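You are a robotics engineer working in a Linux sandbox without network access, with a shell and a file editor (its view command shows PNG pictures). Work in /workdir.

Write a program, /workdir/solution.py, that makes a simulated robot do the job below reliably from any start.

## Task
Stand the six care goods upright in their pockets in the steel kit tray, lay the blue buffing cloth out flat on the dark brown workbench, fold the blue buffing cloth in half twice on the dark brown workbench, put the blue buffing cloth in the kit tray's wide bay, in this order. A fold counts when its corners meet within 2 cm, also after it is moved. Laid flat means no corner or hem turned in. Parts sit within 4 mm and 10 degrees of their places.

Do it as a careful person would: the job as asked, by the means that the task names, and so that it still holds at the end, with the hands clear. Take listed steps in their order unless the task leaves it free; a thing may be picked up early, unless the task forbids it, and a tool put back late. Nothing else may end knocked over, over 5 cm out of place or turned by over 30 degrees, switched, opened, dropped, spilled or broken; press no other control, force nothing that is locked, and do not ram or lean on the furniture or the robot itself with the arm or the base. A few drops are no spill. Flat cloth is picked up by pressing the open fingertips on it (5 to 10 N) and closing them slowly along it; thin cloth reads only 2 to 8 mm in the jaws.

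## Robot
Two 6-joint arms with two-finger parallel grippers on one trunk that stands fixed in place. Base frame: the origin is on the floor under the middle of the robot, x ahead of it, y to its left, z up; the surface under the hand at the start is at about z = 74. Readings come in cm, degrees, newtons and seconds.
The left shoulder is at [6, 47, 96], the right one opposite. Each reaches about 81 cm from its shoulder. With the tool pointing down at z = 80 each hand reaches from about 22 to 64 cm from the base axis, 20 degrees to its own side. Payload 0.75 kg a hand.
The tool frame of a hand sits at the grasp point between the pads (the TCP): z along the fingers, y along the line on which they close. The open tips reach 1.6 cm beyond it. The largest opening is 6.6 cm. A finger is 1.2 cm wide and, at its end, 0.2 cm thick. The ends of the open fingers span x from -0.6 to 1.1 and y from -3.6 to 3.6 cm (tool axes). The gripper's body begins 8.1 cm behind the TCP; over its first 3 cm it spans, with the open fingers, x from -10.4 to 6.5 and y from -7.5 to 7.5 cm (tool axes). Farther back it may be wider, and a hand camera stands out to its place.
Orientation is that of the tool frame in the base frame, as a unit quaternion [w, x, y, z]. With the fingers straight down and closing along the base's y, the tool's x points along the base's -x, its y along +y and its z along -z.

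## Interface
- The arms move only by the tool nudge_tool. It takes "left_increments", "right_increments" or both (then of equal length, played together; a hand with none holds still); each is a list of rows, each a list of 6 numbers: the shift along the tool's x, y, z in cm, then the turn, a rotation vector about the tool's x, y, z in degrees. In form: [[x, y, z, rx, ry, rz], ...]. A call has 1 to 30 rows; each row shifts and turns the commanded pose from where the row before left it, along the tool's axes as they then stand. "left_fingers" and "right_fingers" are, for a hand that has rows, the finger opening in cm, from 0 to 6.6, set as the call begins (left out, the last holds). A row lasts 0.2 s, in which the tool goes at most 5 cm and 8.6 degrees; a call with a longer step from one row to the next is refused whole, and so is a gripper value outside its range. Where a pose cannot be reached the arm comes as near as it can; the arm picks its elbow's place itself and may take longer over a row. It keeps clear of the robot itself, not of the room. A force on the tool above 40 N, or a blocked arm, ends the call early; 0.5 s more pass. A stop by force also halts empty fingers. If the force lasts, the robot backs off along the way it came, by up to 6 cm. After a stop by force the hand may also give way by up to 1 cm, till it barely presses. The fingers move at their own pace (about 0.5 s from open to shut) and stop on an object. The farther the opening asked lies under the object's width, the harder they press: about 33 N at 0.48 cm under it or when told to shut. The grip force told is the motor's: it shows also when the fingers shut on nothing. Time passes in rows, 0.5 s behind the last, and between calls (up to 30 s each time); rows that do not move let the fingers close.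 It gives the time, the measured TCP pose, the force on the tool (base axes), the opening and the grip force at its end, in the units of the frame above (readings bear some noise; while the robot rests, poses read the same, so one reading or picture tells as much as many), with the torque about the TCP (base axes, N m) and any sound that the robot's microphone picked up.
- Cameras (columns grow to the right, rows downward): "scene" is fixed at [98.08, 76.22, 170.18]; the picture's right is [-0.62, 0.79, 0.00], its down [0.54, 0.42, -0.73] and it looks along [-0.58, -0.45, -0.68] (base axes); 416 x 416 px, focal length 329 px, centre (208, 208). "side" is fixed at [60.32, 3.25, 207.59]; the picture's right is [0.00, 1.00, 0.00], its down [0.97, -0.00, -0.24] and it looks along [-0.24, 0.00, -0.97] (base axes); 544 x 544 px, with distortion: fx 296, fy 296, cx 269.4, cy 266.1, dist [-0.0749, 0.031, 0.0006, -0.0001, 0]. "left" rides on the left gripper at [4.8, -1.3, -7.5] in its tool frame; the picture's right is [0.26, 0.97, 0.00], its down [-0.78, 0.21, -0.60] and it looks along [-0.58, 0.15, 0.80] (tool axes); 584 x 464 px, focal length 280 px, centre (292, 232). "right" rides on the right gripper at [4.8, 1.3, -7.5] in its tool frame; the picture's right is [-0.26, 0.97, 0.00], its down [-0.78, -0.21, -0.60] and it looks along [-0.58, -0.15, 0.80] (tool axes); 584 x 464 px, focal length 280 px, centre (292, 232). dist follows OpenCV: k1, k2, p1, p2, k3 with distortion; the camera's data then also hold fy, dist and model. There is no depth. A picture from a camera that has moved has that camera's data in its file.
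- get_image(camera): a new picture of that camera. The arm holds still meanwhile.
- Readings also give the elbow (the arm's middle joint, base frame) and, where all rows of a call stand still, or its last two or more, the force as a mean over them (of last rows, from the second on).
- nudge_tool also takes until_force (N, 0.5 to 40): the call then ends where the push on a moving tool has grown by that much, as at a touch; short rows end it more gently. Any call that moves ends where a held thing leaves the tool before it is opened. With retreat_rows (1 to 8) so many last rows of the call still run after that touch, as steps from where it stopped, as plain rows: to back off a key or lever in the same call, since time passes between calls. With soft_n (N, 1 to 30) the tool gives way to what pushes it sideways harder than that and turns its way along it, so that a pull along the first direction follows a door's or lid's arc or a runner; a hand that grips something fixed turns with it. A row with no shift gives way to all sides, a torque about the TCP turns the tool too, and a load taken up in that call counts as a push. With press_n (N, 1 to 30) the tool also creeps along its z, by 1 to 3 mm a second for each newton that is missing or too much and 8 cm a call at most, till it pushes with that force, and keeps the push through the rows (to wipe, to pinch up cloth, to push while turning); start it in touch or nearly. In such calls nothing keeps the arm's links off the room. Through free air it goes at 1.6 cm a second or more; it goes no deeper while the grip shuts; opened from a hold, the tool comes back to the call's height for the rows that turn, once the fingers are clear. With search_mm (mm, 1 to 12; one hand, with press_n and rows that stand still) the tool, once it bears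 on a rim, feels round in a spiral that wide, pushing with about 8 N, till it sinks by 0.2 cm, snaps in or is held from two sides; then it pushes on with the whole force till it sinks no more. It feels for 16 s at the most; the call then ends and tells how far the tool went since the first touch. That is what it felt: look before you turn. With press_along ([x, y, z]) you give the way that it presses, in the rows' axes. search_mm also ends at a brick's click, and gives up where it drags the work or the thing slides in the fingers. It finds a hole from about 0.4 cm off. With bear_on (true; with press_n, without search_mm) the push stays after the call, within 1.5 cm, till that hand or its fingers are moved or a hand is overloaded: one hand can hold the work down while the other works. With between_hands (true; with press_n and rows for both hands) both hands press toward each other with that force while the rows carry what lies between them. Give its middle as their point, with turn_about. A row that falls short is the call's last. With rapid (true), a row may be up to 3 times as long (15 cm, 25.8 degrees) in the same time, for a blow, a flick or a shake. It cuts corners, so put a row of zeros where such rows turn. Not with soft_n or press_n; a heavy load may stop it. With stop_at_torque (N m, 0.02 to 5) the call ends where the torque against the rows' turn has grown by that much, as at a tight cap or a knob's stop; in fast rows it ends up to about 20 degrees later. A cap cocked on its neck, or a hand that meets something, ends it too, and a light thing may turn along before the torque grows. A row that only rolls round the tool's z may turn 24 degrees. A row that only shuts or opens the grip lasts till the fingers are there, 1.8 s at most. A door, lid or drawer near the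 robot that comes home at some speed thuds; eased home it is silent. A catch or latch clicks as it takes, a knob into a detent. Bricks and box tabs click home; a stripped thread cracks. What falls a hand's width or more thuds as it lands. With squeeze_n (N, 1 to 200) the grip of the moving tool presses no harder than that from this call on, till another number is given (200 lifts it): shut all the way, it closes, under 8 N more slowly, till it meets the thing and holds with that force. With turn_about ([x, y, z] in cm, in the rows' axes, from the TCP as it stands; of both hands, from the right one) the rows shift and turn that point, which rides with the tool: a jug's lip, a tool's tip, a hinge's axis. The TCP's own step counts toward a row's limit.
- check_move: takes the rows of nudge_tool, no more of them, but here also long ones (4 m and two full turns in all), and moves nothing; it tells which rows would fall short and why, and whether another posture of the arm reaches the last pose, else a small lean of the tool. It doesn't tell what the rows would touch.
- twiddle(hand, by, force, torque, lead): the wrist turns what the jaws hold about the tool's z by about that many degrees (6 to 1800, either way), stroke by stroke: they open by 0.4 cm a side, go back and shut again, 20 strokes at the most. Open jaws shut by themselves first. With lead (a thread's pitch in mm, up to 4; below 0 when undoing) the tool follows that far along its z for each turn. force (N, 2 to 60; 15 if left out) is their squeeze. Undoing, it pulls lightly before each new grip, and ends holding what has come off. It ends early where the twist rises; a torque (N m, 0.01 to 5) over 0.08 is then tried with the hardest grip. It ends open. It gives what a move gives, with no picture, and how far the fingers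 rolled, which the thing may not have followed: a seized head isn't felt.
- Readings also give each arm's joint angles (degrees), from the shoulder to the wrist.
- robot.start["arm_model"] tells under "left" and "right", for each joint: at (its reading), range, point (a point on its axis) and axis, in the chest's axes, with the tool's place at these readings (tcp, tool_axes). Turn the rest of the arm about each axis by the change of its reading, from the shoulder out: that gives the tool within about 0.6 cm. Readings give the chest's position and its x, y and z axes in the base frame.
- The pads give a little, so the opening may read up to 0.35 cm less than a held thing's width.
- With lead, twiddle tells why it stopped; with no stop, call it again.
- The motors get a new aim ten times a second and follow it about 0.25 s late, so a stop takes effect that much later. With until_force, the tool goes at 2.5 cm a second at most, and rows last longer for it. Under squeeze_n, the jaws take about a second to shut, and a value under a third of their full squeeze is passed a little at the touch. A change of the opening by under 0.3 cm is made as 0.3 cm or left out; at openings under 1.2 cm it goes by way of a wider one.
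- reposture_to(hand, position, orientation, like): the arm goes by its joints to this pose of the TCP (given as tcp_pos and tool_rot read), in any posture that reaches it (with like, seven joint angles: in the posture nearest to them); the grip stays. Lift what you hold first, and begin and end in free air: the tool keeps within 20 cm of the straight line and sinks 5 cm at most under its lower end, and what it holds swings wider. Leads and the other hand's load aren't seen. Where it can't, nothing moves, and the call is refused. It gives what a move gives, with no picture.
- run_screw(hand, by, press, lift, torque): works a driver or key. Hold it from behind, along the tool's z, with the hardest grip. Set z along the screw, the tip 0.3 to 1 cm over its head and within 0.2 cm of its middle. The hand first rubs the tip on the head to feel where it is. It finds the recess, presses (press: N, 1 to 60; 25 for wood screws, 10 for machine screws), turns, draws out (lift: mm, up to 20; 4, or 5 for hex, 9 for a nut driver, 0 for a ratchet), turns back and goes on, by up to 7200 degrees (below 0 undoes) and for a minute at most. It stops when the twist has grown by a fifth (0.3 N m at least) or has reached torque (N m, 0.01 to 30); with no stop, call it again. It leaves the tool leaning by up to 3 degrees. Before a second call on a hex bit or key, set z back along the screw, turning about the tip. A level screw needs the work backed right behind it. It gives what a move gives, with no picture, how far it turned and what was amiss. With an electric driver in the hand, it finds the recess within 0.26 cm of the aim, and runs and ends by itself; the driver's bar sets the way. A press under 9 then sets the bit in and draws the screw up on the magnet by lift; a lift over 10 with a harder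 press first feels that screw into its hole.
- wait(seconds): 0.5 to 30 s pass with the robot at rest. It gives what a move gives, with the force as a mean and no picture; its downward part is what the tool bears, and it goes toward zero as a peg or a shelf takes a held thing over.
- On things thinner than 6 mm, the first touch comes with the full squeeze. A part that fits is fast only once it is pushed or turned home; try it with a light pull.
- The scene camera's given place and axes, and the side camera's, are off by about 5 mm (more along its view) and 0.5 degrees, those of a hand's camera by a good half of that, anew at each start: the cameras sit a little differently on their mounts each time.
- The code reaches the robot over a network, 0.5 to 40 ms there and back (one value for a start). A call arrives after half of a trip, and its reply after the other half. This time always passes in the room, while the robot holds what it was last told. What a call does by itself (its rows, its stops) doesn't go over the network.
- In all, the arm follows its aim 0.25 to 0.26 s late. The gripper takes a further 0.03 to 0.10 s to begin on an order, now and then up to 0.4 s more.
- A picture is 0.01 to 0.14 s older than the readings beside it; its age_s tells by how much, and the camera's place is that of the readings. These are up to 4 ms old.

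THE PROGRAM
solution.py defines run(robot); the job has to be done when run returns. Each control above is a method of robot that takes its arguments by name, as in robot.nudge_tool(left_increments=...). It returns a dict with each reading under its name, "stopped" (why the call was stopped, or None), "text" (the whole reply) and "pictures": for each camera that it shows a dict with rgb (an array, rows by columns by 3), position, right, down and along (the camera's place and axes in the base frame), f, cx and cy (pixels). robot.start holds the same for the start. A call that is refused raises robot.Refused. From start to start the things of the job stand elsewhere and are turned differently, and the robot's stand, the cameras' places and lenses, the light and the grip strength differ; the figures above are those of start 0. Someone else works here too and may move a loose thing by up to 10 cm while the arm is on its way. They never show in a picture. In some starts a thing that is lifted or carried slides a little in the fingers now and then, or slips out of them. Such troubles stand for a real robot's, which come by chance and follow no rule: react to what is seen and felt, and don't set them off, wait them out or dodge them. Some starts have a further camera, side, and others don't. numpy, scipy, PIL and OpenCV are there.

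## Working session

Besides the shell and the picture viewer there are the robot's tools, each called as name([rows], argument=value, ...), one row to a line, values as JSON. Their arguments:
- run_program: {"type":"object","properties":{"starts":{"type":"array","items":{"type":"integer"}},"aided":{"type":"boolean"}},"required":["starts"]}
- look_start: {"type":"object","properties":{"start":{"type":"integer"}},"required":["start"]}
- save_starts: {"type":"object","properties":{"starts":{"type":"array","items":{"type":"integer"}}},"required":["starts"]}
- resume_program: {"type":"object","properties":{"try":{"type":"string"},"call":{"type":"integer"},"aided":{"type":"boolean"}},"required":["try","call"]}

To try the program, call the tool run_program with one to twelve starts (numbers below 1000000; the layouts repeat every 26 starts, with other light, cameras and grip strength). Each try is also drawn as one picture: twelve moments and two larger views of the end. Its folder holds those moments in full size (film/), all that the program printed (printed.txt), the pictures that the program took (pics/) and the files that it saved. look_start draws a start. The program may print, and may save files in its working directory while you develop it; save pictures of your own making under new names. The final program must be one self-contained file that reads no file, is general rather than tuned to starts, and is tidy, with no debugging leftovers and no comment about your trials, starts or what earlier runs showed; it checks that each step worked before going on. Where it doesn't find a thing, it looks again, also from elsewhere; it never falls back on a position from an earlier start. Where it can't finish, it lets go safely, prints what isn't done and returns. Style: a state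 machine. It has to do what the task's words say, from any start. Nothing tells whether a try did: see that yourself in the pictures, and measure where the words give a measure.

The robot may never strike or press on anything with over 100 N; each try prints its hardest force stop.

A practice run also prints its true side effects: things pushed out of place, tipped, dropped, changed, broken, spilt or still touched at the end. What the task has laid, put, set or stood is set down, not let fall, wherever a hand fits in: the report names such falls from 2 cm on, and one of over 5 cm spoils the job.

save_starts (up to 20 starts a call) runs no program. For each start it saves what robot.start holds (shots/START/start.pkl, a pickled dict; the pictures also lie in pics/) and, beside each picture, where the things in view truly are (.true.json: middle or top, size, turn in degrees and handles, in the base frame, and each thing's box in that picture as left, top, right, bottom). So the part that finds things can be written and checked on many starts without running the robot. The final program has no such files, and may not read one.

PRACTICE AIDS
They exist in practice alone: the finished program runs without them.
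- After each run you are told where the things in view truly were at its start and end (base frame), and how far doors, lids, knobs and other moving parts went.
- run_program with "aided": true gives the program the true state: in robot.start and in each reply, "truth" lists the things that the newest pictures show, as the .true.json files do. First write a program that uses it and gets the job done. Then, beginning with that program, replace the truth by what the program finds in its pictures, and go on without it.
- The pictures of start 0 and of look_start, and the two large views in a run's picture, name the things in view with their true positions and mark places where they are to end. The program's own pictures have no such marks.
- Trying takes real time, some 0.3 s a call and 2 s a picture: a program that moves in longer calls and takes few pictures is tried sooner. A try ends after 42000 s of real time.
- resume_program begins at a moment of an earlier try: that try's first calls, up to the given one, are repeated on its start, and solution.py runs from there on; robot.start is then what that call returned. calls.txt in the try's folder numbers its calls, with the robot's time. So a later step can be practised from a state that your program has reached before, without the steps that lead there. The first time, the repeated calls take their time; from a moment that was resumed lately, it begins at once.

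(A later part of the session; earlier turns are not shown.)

```bash
cd /workdir && ls && wc -l src/*.py && cat opts.txt && cat mk.sh && cat strip.py
```

```text
allsim.sh
an.py
av.py
ba.py
bak
bay.py
be.py
be2.py
bv.py
cand.py
chart.py
chk.py
cl.sh
cs.py
curl.py
cv.py
cz.py
cz2.py
cz3.py
dg.py
dog.py
dry.py
ds
ds.py
ed.py
exp
f1.py
f1s.py
f2s.py
fall.py
fit1.py
fit2.py
fit3.py
fit4.py
fl.py
flats.py
fun.py
fy.py
gcv.py
gr.py
gv.py
hv.py
lay.py
lg.sh
look.sh
mk.sh
mkcs.py
mkds.py
mkst.py
mkstate.py
mkv.py
mont.py
mouth.py
multi.sh
mv.py
o.sh
off.py
ofl.py
opts.txt
out.txt
pdiag.py
pics
plan_test.py
pm.py
pv.py
runs
sc.py
sc2.py
sh.py
shots
show.sh
sidecrop.py
sim.py
sm.sh
solution.py
src
ss.py
st.py
start0
strip.py
sv.py
t.py
t1.py
t2.py
t3.py
t4.py
t5.py
t6.py
t_17.py
t_c.py
t_g.py
t_h.py
t_p.py
t_w.py
tc.py
tl.py
tsheet.py
tv.py
two.py
v
variants.txt
watch.sh
wv.py
z.py
zm.py
zv.py
   201 src/a_base.py
   188 src/b_cam.py
   374 src/c_arm.py
   297 src/d_tray.py
    36 src/dev.py
    86 src/dev2.py
   157 src/dev3.py
   239 src/e_goods.py
   388 src/f_plan.py
   296 src/g_sheet.py
   527 src/h_hold.py
   347 src/i_lay.py
   482 src/j_job.py
   481 src/k_cloth.py
  4099 total
goods=0,gate=0,again=1,once=0,until=1799040088
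#!/bin/bash
cat "$@" > solution.py; python3 -c "import ast;ast.parse(open('solution.py').read())"
"""Builds the tidy single file from src/[a-k]_*.py and reports unused names."""
import ast,glob,re,sys,collections
s=''.join(open(f).read() for f in sorted(glob.glob('/workdir/src/[a-k]_*.py')))
s=re.sub(r"""V\.get\(['"]way['"]\) or ""","",s)
s=re.sub(r"""V\.get\(['"]\w+['"], ([^()]+)\)""",r"\1",s)
s=re.sub(r""" and not OPT\.get\('\w+'\)""","",s)
lines=[l for l in s.split('\n') if not l.endswith('#D') and not re.match(r'\s*(P\(|CLOTH\(|SHOW\(|CORNER\(|EXTRA\(|WHY\[|LOG\[)',l)]
s='\n'.join(lines).rstrip('\n')+'\n'
tree=ast.parse(s)
for w in re.findall(r'\b(?:P|CLOTH|SHOW|CORNER|LAYERS|EXTRA|true|open)\(|\b(?:WHY|LOG|V|OPT|SPY)\b[\[.]|truth',s): print('LEFTOVER',w)
used=collections.Counter()
for n in ast.walk(tree):
    if isinstance(n,ast.Name) and isinstance(n.ctx,ast.Load): used[n.id]+=1
    if isinstance(n,ast.Attribute) and isinstance(n.ctx,ast.Load): used[n.attr]+=1
import builtins
top=set()
for n in ast.walk(tree):
    names=[]
    if isinstance(n,(ast.FunctionDef,ast.ClassDef)): names=[n.name]
    if isinstance(n,(ast.Import,ast.ImportFrom)): names=[a.asname or a.name for a in n.names]
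    if isinstance(n,ast.Attribute) and isinstance(n.ctx,ast.Store): names=[n.attr]
    for x in names:
        if not used[x] and not x.startswith('__'): print('UNUSED',x,n.lineno)
for n in tree.body:
    if isinstance(n,(ast.FunctionDef,ast.ClassDef)): top.add(n.name)
    elif isinstance(n,(ast.Import,ast.ImportFrom)): top|={a.asname or a.name for a in n.names}
    else:
        for m in ast.walk(n):
            if isinstance(m,ast.Name) and isinstance(m.ctx,ast.Store):
                top.add(m.id)
                if not used[m.id]: print('UNUSED',m.id,n.lineno)
fs=[n for n in tree.body if isinstance(n,ast.FunctionDef)]+[m for n in tree.body if isinstance(n,ast.ClassDef) for m in n.body if isinstance(m,ast.FunctionDef)]
for f in fs:
    st={m.id for m in ast.walk(f) if isinstance(m,ast.Name) and isinstance(m.ctx,ast.Store)}|{m.arg for m in ast.walk(f) if isinstance(m,ast.arg)}|{m.name for m in ast.walk(f) if isinstance(m,(ast.FunctionDef,ast.ExceptHandler)) and m is not f and m.name}
    ld={m.id for m in ast.walk(f) if isinstance(m,ast.Name) and isinstance(m.ctx,ast.Load)}
    for x in st-ld-{'_','self'}: print('UNUSED LOCAL',f.name,x)
    for x in ld-st-top-set(dir(builtins)): print('UNDEFINED',f.name,x)
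print(len(lines),'lines; longest',max(map(len,lines)),'; over 140:',sum(len(l)>140 for l in lines))
open(sys.argv[1] if len(sys.argv)>1 else '/workdir/solution.py','w').write(s)
```

```bash
cd /workdir && cat src/k_cloth.py
```

```text
CLOTH_STEPS = ["lay the cloth out flat", "fold it in half", "fold it in half again", "put it in the wide bay"]
LAYINGS, PATIENCE = 200, 15000.0
MEETING, CURL, TUCK = 2.0, 0.9, 1.2


class ClothJob(Machine):
    """Goes through the cloth's steps, looking at it after each. `done` counts those that hold; a spoilt one sets it back."""

    def __init__(self, job):
        super().__init__(job.body)
        self.job, self.world, self.began = job, job.world, time.monotonic()
        self.hands = Hands(job.body, job.calibration)
        self.lookouts, self.sheet, self.done, self.holds, self.last_held = [], None, 0, [None], None
        self.expected = CLOTH_POINTS[::8, ::8][self.world.to_cloth[::8, ::8] < 2]
        self.open_side = self.open_end = np.zeros(3)
        self.white = self.covered = self.tucked = None

    def tries(self, step):
        """Count a try at a step. Returns how many there have been since the cloth was last laid out."""
        self.attempts[step, self.attempts["laying"]] += 1
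        return self.attempts[step, self.attempts["laying"]]

    def effort(self):
        """What share is spent of the layings, or of the seconds, that the cloth may take."""
        return min(max(self.attempts["laying"] / LAYINGS, (time.monotonic() - self.began) / PATIENCE), 1)

    def may_lay(self):
        return self.effort() < 1 and self.attempt("laying", LAYINGS)

    # looking

    def find_lookouts(self):
        """Joints at which either hand looks down on the bench from high above, each with the view that it would have."""
        for arm in self.arms:
            for x, y, yaw, lean in itertools.product(range(26, 60, 8), range(-25, 66, 10), (0, -90), (0, 18)):
                q = arm.joints_for(Pose((x, y * arm.sign, 106), pointing_down(yaw * arm.sign, lean)), np.zeros(6))
                if q is not None:
                    self.lookouts.append((arm, q, self.hands.outlook(arm, q)))

    def survey(self, wanted):
        """Look from above until the wanted points and the cloth's whole outline are charted. Returns the views."""
        sheet, views = Sheet(self.world), []
        for _ in range(12):
            groups = [wanted] if sheet.outline is None else [wanted, sheet.outline[::8], sheet.unseen()[::4]]
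            points = np.vstack(groups)
            lacking = lambda shown: over(1, shown / 0.013)
            before = lacking(on_chart(sheet.sharpness, points))
            gains = [over(before, lacking(sharpness(view, points))).sum() * (1 - norm(arm.tool.p - view.pose.p) / 200)
                     for arm, _, view in self.lookouts]
            if max(gains) < (0.5 if len(sheet.unseen()) else 2 + 0.02 * len(wanted)):
                break
            arm, q, _ = self.lookouts[int(np.argmax(gains))]
            self.body.park(self.body.other(arm))
            self.body.rise(arm)
            self.body.travel(arm, q, fingers=OPEN)
            views.append(self.body.look(arm))
            sheet.add(views[-1])
        self.sheet = sheet
        return views

    def chart_bench(self):
        """Find the cloth, and where the bench has room for it."""
        if not self.lookouts:
            self.find_lookouts()
        self.job.locate_tray()
        wanted = box_points(np.arange(20, 74, 2.5), np.arange(-58, max(self.world.tray.p[1], 20) + 15 * self.attempts["search"], 2.5), (BENCH,))
        views = self.survey(wanted)
        if self.sheet.outline is None:
            if not self.attempt("search", 3):
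                return None
            return self.chart_bench
        self.world.chart_rim(views)
        self.world.chart_room(views, self.sheet.mask > 0)
        return self.decide

    def inspect(self):
        self.survey(self.expected)
        return self.chart_bench if self.sheet.outline is None else self.decide

    def close_up(self, view, height):
        """The cloth as a single view shows it."""
        sheet = Sheet(self.world, [view], height, self.sheet.on_steel)
        if sheet.outline is None:
            raise Trouble("the cloth does not lie where it was seen")
        return sheet

    def lies_as(self, size, limits, corner=None):
        """Whether the cloth fills a rectangle of that size, within limits on how it strays."""
        strays = self.sheet.strays(size, corner or self.sheet.corner)
        P('  shape', self.sheet.rectangle()[1], np.round(strays, 2))
        return (strays < limits).all()

    def lies_flat(self, limits):
        return self.lies_as(vec(WIDTH, LENGTH), limits, self.sheet.hems_meet)

    def decide(self):
        """Go on from the last step whose result the bench shows."""
        self.expected = CLOTH_POINTS[::8, ::8][self.sheet.depth[::8, ::8] > -1]
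        CLOTH('decide')
        SHOW(self)
        if self.done == 1 and self.lies_flat((1.55, 2.2, 1.4)):
            return self.fold_once
        if self.done == 2 and self.lies_as(vec(WIDTH / 2, LENGTH), (1.5, 1.5, 2.8)) and self.creased_evenly():
            return self.fold_again
        if self.done == 3 and self.lies_as(vec(WIDTH / 2, LENGTH / 2), (1.8, 2.0, 2.5)):
            return self.stow
        self.done = 0
        return self.pull if self.open_end.any() else self.flatten

    def flatten(self):
        """Choose what brings the cloth nearer to lying flat.

        What neither wiping nor grooming opens, or outlasts layings, is tucked under. Failing all else, begin afresh."""
        sheet, turned = self.sheet, self.holds[-1] == "over"
        in_a_row = lambda *kinds: len(list(itertools.takewhile(kinds.__contains__, reversed(self.holds))))
        rolled = sheet.share > 0.8 and min(sheet.evenness(left) for left in (-1, 1)) < (0.35 if sheet.share > 0.96 else 0.5)
        P('  share %.2f even %.2f %.2f' % (sheet.share, sheet.evenness(1), sheet.evenness(-1)))
        if rolled and self.tries("wiping") == 1:
            return self.wipe
        if not rolled and self.tucked is None and self.lies_flat((1.4, 2.8 if turned else 4.6, 1.6)) and self.tries("grooming") <= 3:
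            return self.groom
        if turned:
            return self.spread
        if in_a_row("hem", "again", "over") >= 11:
            return self.pull
        return self.turn_over if rolled or self.tucked or sheet.share > 0.8 and in_a_row("again") >= 3 else self.spread

    def creased_evenly(self):
        """Whether the strip's crease lies on the cloth's middle line at both ends, so that its layers are equally wide."""
        frame = self.sheet.rectangle()[0]
        far = np.sign(frame.R[:, 0] @ self.open_side)
        return all([self.sheet.creased_on_line(self.sheet.corner(-far, left)[0], far * frame.R[:, 0], -left * frame.R[:, 1]) for left in (-1, 1)])

    def expect(self, lay, depth, length):
        self.expected = lay.frame.apply(box_points(*[np.arange(-size / 2, size / 2, 2.0) for size in (depth, length)], (0,)))

    def make_room(self, state):
        """The hands cannot go on where the cloth lies: begin again with `state`, and shun that place."""
        P('TROUBLE cramped', self.sheet.rectangle()[0].p)
        self.world.cramped.append(self.sheet.rectangle()[0].p)
        self.done = 0
        return state

    # laying it flat

    def take(self, carry, marks, guide=None):
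        """Pinch the cloth with each hand in turn, after it has sighted it round a mark. Returns the carry as it is held."""
        hands, pinches = self.hands, {}
        self.done, self.tucked = 0, None
        order = sorted(zip(carry.pinches, marks), key=lambda pair: norm(pair[0].arm.tool.p - pair[0].point))
        self.body.park(self.body.other(order[0][0].arm))
        for pinch, mark in order:
            inward = (carry.middle if carry.behind is None else carry.behind) - pinch.point
            shift = hands.sight_line(self.sheet, pinch, mark, guide) if guide else hands.sight(self.sheet, pinch, mark)
            pinches[pinch.arm] = hands.pinch(pinch.shifted(shift), inward, guide)
        return Carry([pinches[arm] for arm in carry.arms], carry.behind)

    def spread(self):
        """Take the cloth by a long hem if one shows, else by its far ends, and lay it out.

        The same hold would leave the same flaws, so it changes from round to round."""
        if not self.may_lay():
            return None
        world, sheet = self.world, self.sheet
        share, last = sheet.share, self.holds[-1]
        doubtful = 6.5 if share > 0.62 else {"ends": 6.5, "hem": 3}.get(last, 5) if share > 0.36 else 0
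        doubtful *= self.holds[-5:] != ["hem"] * 5
        hems = [entry for entry in long_hems(sheet, None if last in ("corner", "ends") else self.last_held)
                if entry[0] < doubtful + 4 * (share > 0.85)][:3]
        P('SPREAD area %.2f' % share, [(round(d, 1), a[:2].round(), b[:2].round()) for d, a, b in hems[:3]])
        drawn_out = last == "corner" or last != "ends" and norm(np.subtract(*far_ends(sheet))) > 42
        if not hems and not drawn_out:
            return self.pull
        plans = (plan_spreading(world, self.arms, sheet, ends, True, turned) for turned in (False, True) for _, *ends in hems)
        plan = next(filter(None, plans), None)
        hold = "ends" if plan is None else "over" if plan.turned else "again" if share > 0.8 else "hem"
        if hems and plan is None:
            self.make_room(None)
        plan = plan or plan_spreading(world, self.arms, sheet, far_ends(sheet), False)
        return self.make_room(self.pull) if plan is None else self.lay_out(plan, hold)

    def turn_over(self):
        """Lay the cloth with its other face up. What curls downward tucks under at each landing; turned up, it opens."""
        if not self.may_lay():
            return None
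        plans = (plan_spreading(self.world, self.arms, self.sheet, ends, True, True) for doubt, *ends in long_hems(self.sheet, None)[:3] if doubt < 9)
        plan = next(filter(None, plans), None)
        return self.spread if plan is None else self.lay_out(plan, "over")

    def lay_out(self, plan, hold):
        """Take the cloth in both hands, stretch it and lay it down trailing."""
        hands, lay = self.hands, plan.lay
        P(' plan', plan.ends[0][:2], plan.ends[1][:2], [(p.point[:2], round(p.yaw), p.lean) for p in plan.carry.pinches], 'lay', lay.frame.p[:2], round(heading(lay.frame.R[:, 0])), lay.way, 'hang', lay.hang, 'cost %.1f' % lay.cost, hold)
        carry = self.take(plan.carry, plan.ends)
        self.open_side = np.zeros(3)
        self.expect(lay, lay.hang + 2, plan.most + 3)
        hands.carry(carry, lay.lifting(carry, plan.least))
        span = hands.stretch(carry, 1.2 if plan.most - plan.least < 10 else 2.2, plan.most)
        self.holds.append(hold)
        self.last_held = lay.frame.apply((lay.end, 0, 0))
        *lowering, landing = lay.lowering(carry, span)
        if hold == "over":
            hands.carry(carry, lowering + [landing + vec(0, 0, 0.8, 0, 0)], 2.0)
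        else:
            hands.carry(carry, lowering, 2.0)
            hands.iron(lay.ironing(carry, span))
        hands.let_go(carry, 4.5)
        return self.inspect

    def pull(self):
        """Take the cloth by a corner, to draw it out."""
        if not self.may_lay():
            return None
        sheet = self.sheet
        middle = sheet.outline.mean(0)
        places = sorted(sheet.true_corners(), key=lambda place: (middle - place) @ (self.open_side + self.open_end))
        self.open_side = self.open_end = np.zeros(3)
        found = Drawing(self.world, self.arms).hold_for(sheet, places + far_ends(sheet) + [middle])
        if found is None:
            raise Trouble("neither hand reaches the cloth")
        place, carry = found
        P('PULL', place[:2], carry.arms[0].side, round(carry.pinches[0].yaw))
        return self.draw_out(self.take(carry, [place]))

    def draw_out(self, carry):
        """Lay the cloth that hangs from one hand out long on the open bench."""
        hands, lay = self.hands, Drawing(self.world, self.arms).lay_for(carry)
        if lay is None:
            raise Trouble("there is no room to draw the cloth out")
        self.expect(lay, 48, 24)
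        hands.carry(carry, high_lifting(carry, lay))
        self.holds.append("corner")
        hands.carry(carry, lay.lowering(carry, 0)[:-1], 2.0)
        hands.iron(lay.ironing(carry, 0))
        hands.let_go(carry, 4.5)
        return self.inspect

    def groom(self):
        """Look closely at each corner, and mend those that are turned in."""
        sheet, missing = self.sheet, []
        frame = sheet.rectangle()[0]
        for arm, far in itertools.product(sorted(self.arms, key=lambda arm: norm(arm.tool.p - frame.p)), (1, -1)):
            corner, ways = sheet.hems_meet(far, arm.sign)[0], -(frame.R[:, 1::-1] * (arm.sign, far)).T
            view, shift = self.hands.glance(sheet, arm, corner, ways[1], -ways[0])
            missing.append(self.mend(arm, view, corner + shift, ways, sheet.white_hems(far, arm.sign)))
        CLOTH('groomed')
        self.tucked = max(missing) >= TUCK
        if not self.tucked:
            self.done, self.holds = 1, [None]
        return self.inspect

    def mend(self, arm, view, corner, ways, white):
        """Sweep out the corner that a view shows, and smooth its hems if that is not enough. Returns how much of it is still missing.

        A corner with one white hem curls most readily, and gets a pat in any case."""
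        hands, inward = self.hands, unit(ways.sum(0))
        corner, missing = self.close_up(view, 0.15).turned_in(corner, ways, white)
        CORNER('seen', arm, corner, inward, missing)
        if missing < CURL and white.sum() == 1:
            hands.pat(self.world, arm, corner, inward, 3.6)
        for hems, tolerable in (((), CURL), ((ways, ways[::-1]), TUCK)):
            if missing < tolerable:
                break
            for way, across in hems:
                hands.smooth_along(self.world, arm, corner + 4.6 * way + 2.4 * across, way)
            hands.pat(self.world, arm, corner, inward, min(2 * missing + 2.4, 11))
            corner, missing = self.close_up(hands.look_from(arm, view.q), 0.15).turned_in(corner, ways, white)
            CORNER('smoothed' if hems else 'swept', arm, corner, inward, missing)
        return missing

    def wipe(self):
        """Hold the cloth down with one hand, and wipe its less even end outward with the other."""
        sheet, hands = self.sheet, self.hands
        frame, size = sheet.rectangle()
        arm, holder = sorted(self.arms, key=lambda arm: sheet.evenness(arm.sign))
        pins = (Pinch(self.world, holder, frame.apply((0, y * holder.sign, 0)), heading(frame.R[:, 0]) + facing)
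                for y in (13, 10) for facing in (90, -90))
        pin = min(pins, key=lambda pin: pin.cost)
        self.body.park(arm)
        hands.set_down_on(pin, OPEN, 8)
        for x in (0, 9.5, -9.5):
            hem = frame.apply((x, arm.sign * (LENGTH - size[1] / 2), 0))
            hands.trace(self.world, arm, hem, unit(pin.point - hem), ((11, 1.1), (11, 0.05), (0, 0.05)))
        self.body.rise(holder)
        return self.inspect

    # folding it and putting it away

    def fold_once(self):
        """Lift the cloth by the middles of its short hems, so that its halves hang together, and lay it down as a strip.

        The half that ends beneath also makes the crease's loop, so it gets a little more of the width."""
        plan = self.tries("first fold") <= 3 and plan_first_fold(self.world, self.arms, self.sheet)
        if not plan:
            return self.make_room(self.spread)
        middles, carry, lay = plan
        P('FOLD1', [(p.point[:2], round(p.yaw), p.lean) for p in carry.pinches], 'lay', lay.frame.p[:2], round(heading(lay.frame.R[:, 0])), lay.way, 'cost %.1f' % lay.cost)
        carry = self.take(carry, middles, functools.partial(self.sheet.to_middle, -0.22 * lay.way))
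        self.expect(lay, WIDTH / 2 + 3, LENGTH + 3)
        self.hands.carry(carry, lay.lifting(carry, carry.station[4]))
        span = self.hands.stretch(carry, 1.2, carry.station[4] + 2.5)
        self.hands.carry(carry, lay.lowering(carry, span), 2.0)
        self.hands.let_go(carry, 3.0)
        self.done, self.white = 2, self.sheet.white_hems(-lay.way, 1)
        self.last_held = lay.frame.apply((lay.end, 0, 0))
        self.open_side = -lay.way * lay.frame.R[:, 0]
        return self.inspect

    def fold_again(self):
        """Take the strip's right end by its faces and turn it over onto the left end, looking at the corners there before and after."""
        sheet, hands, arm = self.sheet, self.hands, self.right
        frame = sheet.rectangle()[0]
        far = np.sign(frame.R[:, 0] @ self.open_side)
        side, corners = far * frame.R[:, 0], [sheet.corner(far, left)[0] for left in (-1, 1)]
        grip = self.tries("second fold") <= 3 and plan_second_fold(self.world, arm, corners, side)
        if not grip:
            return self.make_room(self.spread)
        ends = []
        for corner, left in zip(corners[::-1], (1, -1)):
            ways = np.array([-left * grip.inward, -side])
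            view, shift = hands.glance(sheet, arm, corner, ways[0], side)
            layers = self.neaten(arm, view, corner + shift, ways, self.white ^ (left < 0, False), 0.35, held=False)
            if layers.apart() > MEETING - 0.2:
                self.done = 0
                return self.spread
            ends.append((layers, corner + shift, ways, view.q))
        (lower, corner, ways, joints), (turned, *_) = ends
        grip = hands.take_by_faces(sheet, grip, 0.175)
        self.done, self.open_end, self.white = 0, grip.inward, ~self.white
        self.turn_end_over(grip, corner)
        self.expected = self.expected[(self.expected - frame.p) @ grip.inward > -2]
        upper = self.neaten(arm, hands.look_from(arm, joints), lower.outer, ways, self.white, 0.6)
        self.covered = np.maximum(over(ways @ (lower.top - upper.top), (0.3, 0.4)), over(turned.gaps, (1.0, 0.3)))
        P('FOLD2 covered', self.covered, 'gaps', upper.gaps)
        if self.corners_meet(upper, 0.05):
            self.done = 3
        return self.inspect

    def turn_end_over(self, grip, corner):
        """Lay the strip's held end on the corner at its other end. That slides a little meanwhile, so look for it before landing."""
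        arm, along = grip.arm, unit(corner - grip.corner)
        self.body.move(arm, folding_over(grip, corner)[0][:-2], 2.0, free=False)
        tip = arm.tool.apply(FINGERTIP)
        ahead = hem_ahead(self.body.look(arm), tip, along)
        LOG[-1].update(tag='fly short', target=(corner, -along, grip.side)); P('  rest', ahead and ahead + (tip - corner) @ along); CLOTH('short', grip, False)
        if ahead:
            corner = corner + (ahead + (tip - corner) @ along) * along
        laying, leaving = folding_over(grip, corner)
        self.hands.lay_down(arm, laying[-2:], leaving)

    def neaten(self, arm, view, corner, ways, white, height, held=True):
        """Pat down the open corner that a view shows lying so high, and again while it stands up. Returns its layers then.

        Its hem is smoothed first where it was `held`, and before each further pat."""
        hands, layers = self.hands, self.close_up(view, height).layers(corner, ways, white)
        LOG[-1].update(tag='after' if held else 'before', white=white, ways=ways, at=corner, height=height); LAYERS('laid' if held else 'before', layers, ways)
        for again, place in enumerate(((1.5, 5.5), (1.6, 4.6), (4.6, 1.6))):
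            if not layers.flap and (norm(layers.gaps) > 3.2 or again and layers.bend < STRAIGHT):
                break
            top = layers.outer + 0.5 * ways.sum(0) if layers.flap else layers.top
            if held or again:
                hands.smooth_along(self.world, arm, top + place @ ways, ways[np.argmax(place)])
            hands.pat(self.world, arm, top + (height - 0.2) * UP, unit(ways.sum(0)), 4.2 + 6.5 * again * layers.flap)
            layers = self.close_up(hands.look_from(arm, view.q), height).layers(corner, ways, white)
            LOG[-1].update(tag='after' if held else 'before', white=white, ways=ways, at=corner, height=height); LAYERS('patted' if held else 'before', layers, ways)
        return layers

    def corners_meet(self, layers, margin):
        """Whether they do, with a margin for the picture's error while there is time to do better."""
        print("The four corners lie within %.1f cm." % layers.apart(self.covered))
        return layers.apart(self.covered) < MEETING - margin * (1 - self.effort() ** 2)

    def open_corner(self):
        """The folded cloth's open corner, the direction from its open end inward, and that toward its open side."""
        frame = self.sheet.rectangle()[0]
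        far, left = np.sign(frame.R[:, 0] @ self.open_side), np.sign(frame.R[:, 1] @ self.open_end)
        return self.sheet.corner(far, left)[0], -left * frame.R[:, 1], far * frame.R[:, 0]

    def stow(self):
        """Take the folded cloth by its faces near its open corner and lay it in the bay. The grip changes from try to try."""
        body, hands, arm = self.body, self.hands, self.left
        tries = self.tries("stow")
        if tries > 6:
            return self.make_room(self.pull)
        self.job.locate_tray()
        (corner, inward, side), (inset, deeper) = self.open_corner(), ((5.1, 0.3), (5.5, 0.0), (5.9, 0.6))[tries % 3]
        found = tries != 4 and plan_stowing_cloth(self.world, self.arms, corner + deeper * inward, inward, side, inset)
        if not found:
            return self.drag
        grip, plan = found
        P('STOW', grip.corner[:2], grip.facing, grip.askew, grip.stroker.side, grip.stroke.lean, 'chi', np.cross(grip.side, grip.inward)[2])
        grip = hands.take_by_faces(self.sheet, grip, 0.355)
        self.done = 0
        body.move(arm, plan.carrying, 2.5, free=False)
        body.wait(1.0)
        P('  opening', arm.opening)
        if arm.opening < 0.325:
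            raise Trouble("a layer has left the fingers")
        hands.lay_down(arm, plan.laying, plan.leaving)
        self.open_side, self.open_end = (about_z(plan.spin) @ way for way in (self.open_side, self.open_end))
        return self.check_bay

    def drag(self):
        """Slide the folded cloth over the bench to where the hands have room to take it."""
        pinches = plan_dragging(self.world, self.arms, *self.open_corner())
        if pinches is None:
            return self.make_room(self.pull)
        first, last = pinches[0], pinches[-1]
        P('DRAG', first.arm.side, first.point[:2], last.point[:2], round(last.yaw - first.yaw))
        self.body.park(self.body.other(first.arm))
        self.hands.set_down_on(first, OPEN)
        self.hands.stroke(pinches, 4)
        spin = about_z(last.yaw - first.yaw)
        self.open_side, self.open_end = spin @ self.open_side, spin @ self.open_end
        self.expected = last.point + (self.expected - first.point) @ spin.T
        return self.inspect

    def check_bay(self):
        """The job is done if the cloth lies within the bay with its corners together."""
        self.job.locate_tray()
        tray = self.world.tray
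        points = tray.apply(box_points(BAY + np.linspace(-10, 10, 7), np.linspace(-12, 12, 7), (FLOOR,)))
        self.expected = points
        self.sheet = Sheet(self.world, [self.hands.look_from(self.left, self.hands.overlook(self.left, points, 87))], 1.2, True)
        LOG[-1]['tag'] = 'bay'
        CLOTH('FINAL')
        if self.sheet.outline is None:
            return self.inspect
        beyond = np.abs(tray.local(self.sheet.outline)[:, :2] - (BAY, 0)) - (BAY - STRIP_EDGE, TRAY_HALF[1])
        P('BAY beyond', beyond.max(0))
        if beyond.max() < 0.8 and self.lies_as(vec(WIDTH / 2, LENGTH / 2), (2.0, 2.0, 2.5)):
            corner, inward, side = self.open_corner()
            view = self.hands.look_from(self.left, self.hands.over_corner(self.left, corner + UP, inward, side, 86))
            layers = self.neaten(self.left, view, corner, np.array([inward, -side]), self.white, 1.0)
            if self.corners_meet(layers, 0.2) and not OPT.get('again'):
                self.done = 4
                return None
        return self.inspect

    # when a step fails

    def recover(self, state):
        if self.attempt("trouble", 150) and self.effort() < 1:
            return self.back_off
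        return None if state == self.hands.put_back else self.hands.put_back

    def back_off(self):
        """Lay down what the hands still hold, and look again."""
        body, hands = self.body, self.hands
        holders = [arm for arm in self.arms if hands.holding(arm)]
        pinch = hands.pinches.pop(holders[0], None) if len(holders) == 1 else None
        if pinch and pinch.arm.tool.p[2] > BENCH + 12:
            free = body.other(pinch.arm)
            with contextlib.suppress(Slip):
                body.set_fingers([free], OPEN)
            body.park(free)
            carry = Carry([pinch], pinch.point - vec(0, 20 * pinch.arm.sign, 0))
            carry.station[2] = BENCH + 38
            return self.draw_out(carry)
        hands.put_back()
        return self.inspect

    def undone(self):
        return CLOTH_STEPS[self.done:]


def run(robot):
    goods = Job(robot)
    goods.run(goods.wake)
    cloth_undone = CLOTH_STEPS
    if goods.calibrated(goods.right) and all(thing.pocket is not None for thing in goods.world.things):
        goods.run(goods.make_way)
        cloth = ClothJob(goods)
        cloth.run(cloth.chart_bench)
        cloth_undone = cloth.undone()
        goods.run(goods.tidy_up)
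    goods.run(goods.withdraw)
    undone = goods.undone() + cloth_undone
    print("Not done: %s." % "; ".join(undone) if undone else "The job is done.")
```

```bash
cd /workdir && cat src/g_sheet.py
```

```text
# ---------------------------------------------------------------- seeing the cloth

LENGTH, WIDTH, CELL, LINE = 38.8, 29.3, 4.85, 0.8
QUARTER, STRAIGHT = vec(15.5, 20.5), 0.17
CLOTH_POINTS = BENCH_CHART.points(BENCH + 0.2)


def over(values, limit):
    return np.maximum(values - limit, 0)


def angle_between(a, b):
    return np.degrees(np.arccos(np.clip(a @ b, -1, 1)))


def on_bench(point):
    return vec(point[0], point[1], BENCH)


def disk(radius):
    size = 2 * int(round(radius / BENCH_CHART.cell)) + 1
    return cv2.getStructuringElement(cv2.MORPH_ELLIPSE, (size, size))


def sharpness(view, points, steepest=0.68):
    """How well a view shows points on the bench: 0 where it does not, or only at a slant."""
    distance = np.linalg.norm(points - view.pose.p, axis=-1)
    steep = (view.pose.p[2] - points[..., 2]) / distance
    return np.where(view.shows(view.project(points)) & (steep > steepest), steep ** 3 / distance, 0)


def cloth_chart(view, points, on_steel=False):
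    """How much each cell of the bench's chart looks like the cloth, blue or white amid blue, in a view.

    Glare takes the blue out of its white; but that cannot be allowed for on steel, which is as bright and only less blue."""
    glare, least = (0.0, 0.24) if on_steel else (0.15, 0.12)
    tint = view.tint - view.bench_tint.astype(np.float32)
    blueness = tint[..., 1] - tint[..., 0] + glare * np.clip((view.smooth[..., 1] - 225) / 25, 0, 1)
    blue_or_white = np.clip(np.minimum((blueness + 0.3 * tint[..., 2] - 0.42) / 0.3, (blueness - least) / 0.1) + 0.5, 0, 1)
    pixels = view.project(points)
    blue = cv2.morphologyEx((sample(view.likeness("blue"), pixels) > 0.5).astype(np.uint8), cv2.MORPH_OPEN, disk(0.2))
    return sample(blue_or_white, pixels) * cv2.dilate(blue, disk(1.4))


def paleness(view, points):
    """How far from blue a view shows the points."""
    return sample(view.tint[..., 0] - view.tint[..., 1], view.project(points))


def weave_chart(pale):
    """For each cell, a complex number whose angle is four times the heading of the cloth's white lines there."""
    pale = cv2.GaussianBlur(pale, (0, 0), 1.2)
    slope = np.gradient(pale, axis=1) + 1j * np.gradient(pale, axis=0)
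    return ndimage.uniform_filter(slope ** 4 / (np.abs(slope) ** 2 + 1e-9), 7)


def white_line(view, point, across, reach):
    """How far across from a point a view shows the white line that runs by it within reach, or None."""
    steps = np.arange(-reach, reach + 0.01, 0.1)
    points = point + steps[:, None, None] * across + np.arange(-1.6, 1.7, 0.2)[:, None] * np.cross(UP, across)
    pale = np.median(paleness(view, points), axis=1)
    peak = over(pale, (pale.max() + np.median(pale)) / 2) * (np.abs(steps - steps[pale.argmax()]) < 0.7)
    P('  line %.2f at %.2f' % (pale.max() - np.median(pale), peak @ steps / (peak.sum() + 1e-9)))
    return peak @ steps / peak.sum() if peak.max() > 0.08 else None


def first_lines(white):
    """How far the first white lines are from a corner's short and long hem, by whether these are white themselves."""
    return np.where(white, CELL + LINE / 2, (vec(LENGTH, WIDTH) - LINE / 2) % CELL)


def hem_ahead(view, tip, along):
    """How far `along` from fingertips that hover over the cloth a view shows its end, or None if that is out of sight."""
    across = np.cross(along, UP) * np.sign(np.cross(along, UP) @ (view.pose.p - tip))
    steps = np.arange(1.0, 10, 0.2)
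    points = on_bench(tip) + 0.2 * UP + steps[:, None, None] * along + np.arange(0.6, 3.2, 0.2)[:, None] * across
    cloth = np.median(cloth_chart(view, points), axis=1)
    end = np.cumsum(cloth - 0.3).argmax()
    P('  ahead %.1f' % steps[end], ''.join('%d' % (9 * x) for x in cloth), view.shows(view.project(points[end] + along)).mean())
    return steps[end] if 3 < steps[end] < 8.5 and view.shows(view.project(points[end] + along)).mean() > 0.5 else None


Tip = collections.namedtuple("Tip", "place legs flaw")


class Layers(collections.namedtuple("Layers", "outer top gaps flap bend")):
    """What shows at a folded cloth's open corner: where its outermost hems meet, its top corner, and their gaps along each hem."""

    def apart(self, covered=0.0):
        """How far apart the corners lie at most, if the top layer hides others that lie so far within it."""
        return np.inf if self.flap else norm(over(self.gaps, 0) + covered) + 7 * over(self.bend, STRAIGHT)


class Sheet:
    """The cloth as views show it at some height above the bench, each place taken from the view that shows it best."""

    def __init__(self, world, views=(), height=0.2, on_steel=False):
        self.bench, self.height, self.on_steel = world.surface(), height, on_steel
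        self.likeness, self.pale, self.sharpness = np.zeros((3, *BENCH_CHART.shape), np.float32)
        self.mask, self.weave = np.zeros(BENCH_CHART.shape, np.uint8), np.zeros(BENCH_CHART.shape, complex)
        self.share, self.outline, self.depth = 0.0, None, None
        for view in views:
            self.add(view)

    def add(self, view):
        points = BENCH_CHART.points(BENCH + self.height)
        likeness, pale, shown = cloth_chart(view, points, self.on_steel), paleness(view, points), sharpness(view, points)
        better = shown > self.sharpness
        for chart, seen in ((self.likeness, likeness), (self.pale, pale), (self.weave, weave_chart(pale)), (self.sharpness, shown)):
            chart[better] = seen[better]
        mask = cv2.morphologyEx((cv2.GaussianBlur(self.likeness, (0, 0), 0.7) > 0.5).astype(np.uint8), cv2.MORPH_OPEN, disk(0.4))
        pieces, count = ndimage.label(mask)
        sizes = ndimage.sum(self.bench, pieces, range(1, count + 1)) * BENCH_CHART.cell ** 2
        if count and sizes.max() > 8:
            self.mask = ndimage.binary_fill_holes(pieces == 1 + sizes.argmax()).astype(np.uint8)
            contour = cv2.findContours(self.mask, cv2.RETR_EXTERNAL, cv2.CHAIN_APPROX_NONE)[0][0][:, 0]
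            self.outline = np.column_stack([BENCH_CHART.places(contour), np.full(len(contour), BENCH)])
            self.share = self.mask.sum() * BENCH_CHART.cell ** 2 / (LENGTH * WIDTH)
            self.depth = distance_chart(self.mask == 0) - distance_chart(self.mask == 1)

    def unseen(self):
        """Points to which the cloth may go on beyond what the views show."""
        return CLOTH_POINTS[(cv2.dilate(self.mask, disk(1.0)) > 0) & (self.sharpness == 0)]

    def rectangle(self):
        """The least rectangle round the cloth: a frame with y along its long side, toward the left, and its size."""
        (x, y), size, angle = cv2.minAreaRect(self.outline[:, :2].astype(np.float32))
        return Pose(vec(x, y, BENCH), about_z(wrap(angle + 90 * (size[0] > size[1]), 180))), np.sort(size)

    def corner(self, far, left):
        """Where the cloth's edges meet at a corner of its rectangle, given by signs, and how far it stays from there."""
        frame, size = self.rectangle()
        points = frame.local(self.outline)[:, :2] * (far, left)
        gaps = np.linalg.norm(points - size / 2, axis=1)
        corner = np.percentile(points[gaps < gaps.min() + 4.5], 85, axis=0)
        return frame.apply(np.append(corner * (far, left), 0)), np.linalg.norm(points - corner, axis=1).min()

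    def hems_meet(self, far, left):
        """The same by the hems well away from that corner, which may be turned in."""
        frame, size = self.rectangle()
        points = size / 2 - frame.local(self.outline)[:, :2] * (far, left)
        corner = [np.median(points[np.argsort(np.abs(points[:, 1 - i] - 10) + points[:, i] / 4)[:30], i]) for i in (0, 1)]
        return frame.apply(np.append((size / 2 - corner) * (far, left), 0)), np.linalg.norm(points - corner, axis=1).min()

    def strays(self, size, corner):
        """How far at the most the outline strays from a rectangle of that size: by its corners' places, their cuts, and its dents."""
        signs = np.array([(1, 1), (1, -1), (-1, -1), (-1, 1)])
        corners, cuts = map(np.array, zip(*[corner(*sign) for sign in signs]))
        seen, ideal = (points @ (1, 1j) for points in (corners[:, :2], signs * (size + 0.6) / 2))
        fitted = seen.mean() + ideal * np.exp(1j * np.angle(np.vdot(ideal, seen - seen.mean())))
        edges = np.linspace(corners, np.roll(corners, 1, axis=0), 60).reshape(-1, 3)
        uncut = (spatial.distance.cdist(edges, corners) > 2 * cuts).all(1)
        return vec(np.abs(seen - fitted).max(), cuts.max(), (-on_chart(self.depth, edges) * uncut).max())

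    def turned_in(self, corner, ways, white):
        """Where the white lines put the flat cloth's corner, whose long and short hems run these ways, and how much of it is missing."""
        steps, band = np.arange(0.5, 1.5, 0.02) * CELL, np.arange(1.2, 1.81, 0.05) * CELL
        for way, across in (ways, ways[::-1], ways):
            pale = np.median(sample(self.pale, BENCH_CHART.cells(corner + steps[:, None, None] * way + band[:, None] * across)), axis=1)
            corner = corner + way * np.angle(over(pale, np.median(pale)) ** 2 @ np.exp(2j * np.pi * steps / CELL)) / (2 * np.pi) * CELL
        corner = corner + (CELL - first_lines(white)) @ ways
        points = (self.outline - corner) @ ways.T
        hems = [points[np.abs(points[:, 1 - i] - 1.5 * CELL) < 1.5, i].min(initial=CELL) for i in (0, 1)]
        P('  hems', np.round(hems, 2), white)
        return corner, max((points - np.clip(hems, -0.3, 0.3)).sum(1).min() / np.sqrt(2), max(hems))

    def evenness(self, left):
        """How well the white lines near one end of the flat cloth keep their distance from its hem: under 0.5 if that is rolled or pleated."""
        frame, steps = self.rectangle()[0], np.arange(0, 24, 0.2)
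        cells = BENCH_CHART.cells(frame.p + np.arange(-12, 12.1, 0.5)[:, None, None] * frame.R[:, 0] + left * steps[:, None] * frame.R[:, 1])
        inside = 0.2 * (sample(self.depth, cells) > 0).sum(1, keepdims=True) - steps
        pale = sample(self.pale, cells)
        lines = over(pale, ndimage.minimum_filter1d(pale, 11)) ** 3 * (np.abs(inside - 1.5 * CELL) < CELL)
        return (lines * np.cos(2 * np.pi * inside / CELL)).sum() / (lines.sum() + 1e-6)

    def middle_line(self, axis):
        """How far along an axis of its rectangle the flat cloth's middle line lies off its true middle: away from the one hem that is white."""
        (frame, size), whiteness = self.rectangle(), []
        for side in (-1, 1):
            steps = side * (size[axis] / 2 + np.arange(-2.6, 0.6, 0.1))
            cells = BENCH_CHART.cells(frame.p + steps[:, None, None] * frame.R[:, axis] + np.arange(-11, 12, 0.5)[:, None] * frame.R[:, 1 - axis])
            cloth, pale = sample(self.likeness, cells), sample(self.pale, cells)
            whiteness.append(np.median((cloth ** 2 * (pale - pale.min(0))).sum(0)))
        return LINE / 2 * (1 if whiteness[0] > whiteness[1] else -1)

    def white_hems(self, far, left):
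        """Whether the short and the long hem are white at a corner of the flat cloth, given by signs."""
        return np.array([left * self.middle_line(1) < 0, far * self.middle_line(0) < 0])

    def to_middle(self, aside, view, point, reach):
        """The step from a point to so far aside from the middle of the flat cloth's width, if a view shows the line there within reach."""
        across = self.rectangle()[0].R[:, 0]
        return across * (white_line(view, point + (self.middle_line(0) - aside) * across, across, reach) or 0.0)

    def across_weave(self, place, way):
        """How far a direction is from following the white lines round a place, from 0 to 1."""
        points = place + box_points(*[np.arange(-6, 6.1, 0.4)] * 2, (0,))
        weave = on_chart(self.weave, points) * (on_chart(self.depth, points) > 0.8)
        return (abs(weave.sum()) - (weave.sum() * np.exp(-4j * np.radians(heading(way)))).real) / (2 * np.abs(weave).sum() + 1e-3)

    def cut(self, start, way, across):
        """Along a band from `start`, 1.2 to 3.8 cm to one side: the steps from where it meets the cloth on, and its paleness at each."""
        steps = np.arange(-4, 14, 0.1)
        cells = BENCH_CHART.cells(start + steps[:, None, None] * way + np.arange(1.2, 3.9, 0.2)[:, None] * across)
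        cloth, pale = (np.median(sample(chart, cells), axis=1) for chart in (self.likeness, self.pale))
        edge = np.cumsum(0.5 - cloth[steps < 6]).argmax() + 1
        return steps[edge:], pale[edge:]

    def creased_on_line(self, corner, way, across):
        """Whether a crease lies on a white line near a corner, so that no line shows just inside it."""
        pale = self.cut(corner, way, across)[1][:32]
        P('  crease', ''.join('%d' % np.clip((x - pale.min()) * 12, 0, 9) for x in pale))
        return (pale - np.minimum.accumulate(pale)).max() < 0.15

    def outer_corner(self, corner, ways):
        """Near a folded cloth's open corner, whose long and short hems run these ways, where the outermost of them meet."""
        for way, across in (ways, ways[::-1], ways):
            corner = corner + way * (self.cut(corner, way, across)[0][0] - 0.05)
        return corner

    def top_corner(self, corner, ways, white):
        """Near there, where the first cross of white lines puts the top layer's corner, whether it is folded over, and its bend.

        `white` tells which of its hems, that at the end and that at the side, are white themselves."""
        pale = (self.pale - np.median(self.pale[self.mask > 0])) * (self.depth > 0.2)
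        pale = cv2.GaussianBlur(pale, (0, 0), 0.25 / BENCH_CHART.cell)
        at = lambda points: ndimage.map_coordinates(pale, np.moveaxis(BENCH_CHART.cells(points), -1, 0)[::-1], order=1)
        lengths, offsets = first_lines(white), box_points(*[np.arange(-0.9, 3.3, 0.1)] * 2, (0,))[:, :2]
        crosses = corner + (lengths + offsets) @ ways
        legs = np.array([[about_z(angle) @ way for angle in range(-24, 25, 3)] for way in -ways])
        fits = at(crosses[:, None, None, None] + legs[:, :, None] * np.arange(-1.8, 3.9, 0.3)[:, None]).mean(-1)
        best = (fits.max(2).sum(1) - 0.02 * np.linalg.norm(offsets, axis=1)).argmax()
        legs = legs[(0, 1), fits[best].argmax(1)]
        within = at(crosses[best] + box_points(*[np.r_[-3.2:-1.5:0.2, 1.1:3.6:0.2]] * 2, (0,))[:, :2] @ legs)
        contrast, stain = fits[best].max(1).min() - np.median(within), within.max() - np.median(within)
        bend = max([self.bend(crosses[best] + lengths[1 - i] * legs[1 - i], legs[i], -legs[1 - i], contrast) for i in np.flatnonzero(white)], default=0)
        P('  top %.2f %.2f %.2f' % (contrast, stain, bend), (crosses[best] + lengths @ legs - corner) @ ways.T); self.cross = crosses[best], legs * lengths[:, None]  #D
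        return crosses[best] + lengths @ legs, stain > 0.55 * contrast, bend

    def bend(self, start, outward, along, contrast):
        """How far a white hem, a cell `outward` from a line that begins at `start`, bends on its way into the corner: it does if that stands up."""
        steps = np.arange(2.6, 6.0, 0.05)
        pale = sample(self.pale, BENCH_CHART.cells(start + np.arange(0.6, 3.5, 0.2)[:, None, None] * along + steps[:, None] * outward))
        edges = 0.05 * (np.maximum.accumulate(pale, axis=1) < np.median(pale[:, :20]) + 0.42 * contrast).sum(1)
        inward = np.median(edges[9:]) - edges[:8]
        return max(inward.max(), -inward.min() - 0.5)

    def layers(self, corner, ways, white):
        """Both of these."""
        outer = self.outer_corner(corner, ways)
        top, flap, bend = self.top_corner(outer, ways, white)
        return Layers(outer, top, ways @ (top - outer), flap, bend)

    def tips(self):
        """The outline's convex corners, each with the directions of its two legs and how unlike a true corner it is."""
        ring = np.vstack([self.outline, self.outline[:1]])
        run = np.append(0, np.cumsum(np.linalg.norm(np.diff(ring, axis=0), axis=1)))
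        steps = np.arange(0, run[-1], 0.2)
        at = lambda shift: np.column_stack([np.interp(steps + shift, run, ring[:, i], period=run[-1]) for i in range(3)])
        bulge = on_chart(self.depth, (at(-2.5) + at(2.5)) / 2) > 0
        bulge = bulge * np.linalg.norm((at(-2.5) + at(2.5)) / 2 - at(0), axis=1)
        found = np.flatnonzero((bulge == ndimage.maximum_filter1d(bulge, 21, mode="wrap")) & (bulge > 0.6))
        legs = [[unit(at(5 * side)[i] - at(side)[i]) for side in (-1, 1)] for i in found]
        return [Tip(at(0)[i], pair, min(abs(angle_between(*pair) - 90) / 30, 1) + min(over(1.35, bulge[i]) / 0.5, 1))
                for i, pair in zip(found, legs)]

    def alignment(self, start, end, parts=4):
        """How well the white lines on the cloth's side of a line follow it, from -1 to 1: they do along a hem that lies on top."""
        inward = unit(np.cross(end - start, UP))
        inward *= np.sign(inward @ (self.outline.mean(0) - start))
        points = np.linspace(start, end, 160)[:, None] + np.arange(0, 6, 0.25)[:, None] * inward
        weave = (on_chart(self.weave, points) * (on_chart(self.depth, points) > 1.2)).reshape(parts, -1)
        return np.mean((weave.sum(1) * np.exp(-4j * np.radians(heading(end - start)))).real / (np.abs(weave).sum(1) + 1e-3))

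    def true_corners(self):
        """The places of the outline's tips, those first that are square and lie along the white lines."""
        doubt = lambda tip: tip.flaw - sum(self.alignment(tip.place, tip.place + 9 * leg, 1) for leg in tip.legs)
        return [tip.place for tip in sorted(self.tips(), key=doubt)]

    def offset(self, view, point, radius):
        """How far from where it was charted a closer view shows the cloth round a point, or None if it differs."""
        likeness, shown = cloth_chart(view, CLOTH_POINTS), sharpness(view, CLOTH_POINTS, 0.4)
        column, row = np.round(BENCH_CHART.cells(point)).astype(int)
        half, reach = int(radius / BENCH_CHART.cell), 20
        around = lambda chart, size: cv2.getRectSubPix(np.float32(chart), (2 * size + 1,) * 2, (float(column), float(row)))
        weight = around(shown > 0, half) * disk(half * BENCH_CHART.cell)
        misfit = cv2.matchTemplate(around(self.likeness, half + reach), around(likeness, half), cv2.TM_SQDIFF, mask=weight)
        shifts = np.stack(np.meshgrid(*[np.arange(-reach, reach + 1)] * 2), -1) * BENCH_CHART.cell
        misfit = misfit * BENCH_CHART.cell ** 2 + 0.3 * np.linalg.norm(shifts, axis=2)
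        share = np.exp((misfit.min() - misfit) / 0.3)
        shift = (shifts * share[..., None]).sum((0, 1)) / share.sum()
        cloth = (around(likeness, half) * weight).sum() * BENCH_CHART.cell ** 2
        P('  offset', -shift, 'misfit %.1f cloth %.0f' % (misfit.min(), cloth))
        return flat(-shift) if misfit.min() < 2 + radius and norm(shift) < 3.6 and cloth > 6 else None
```

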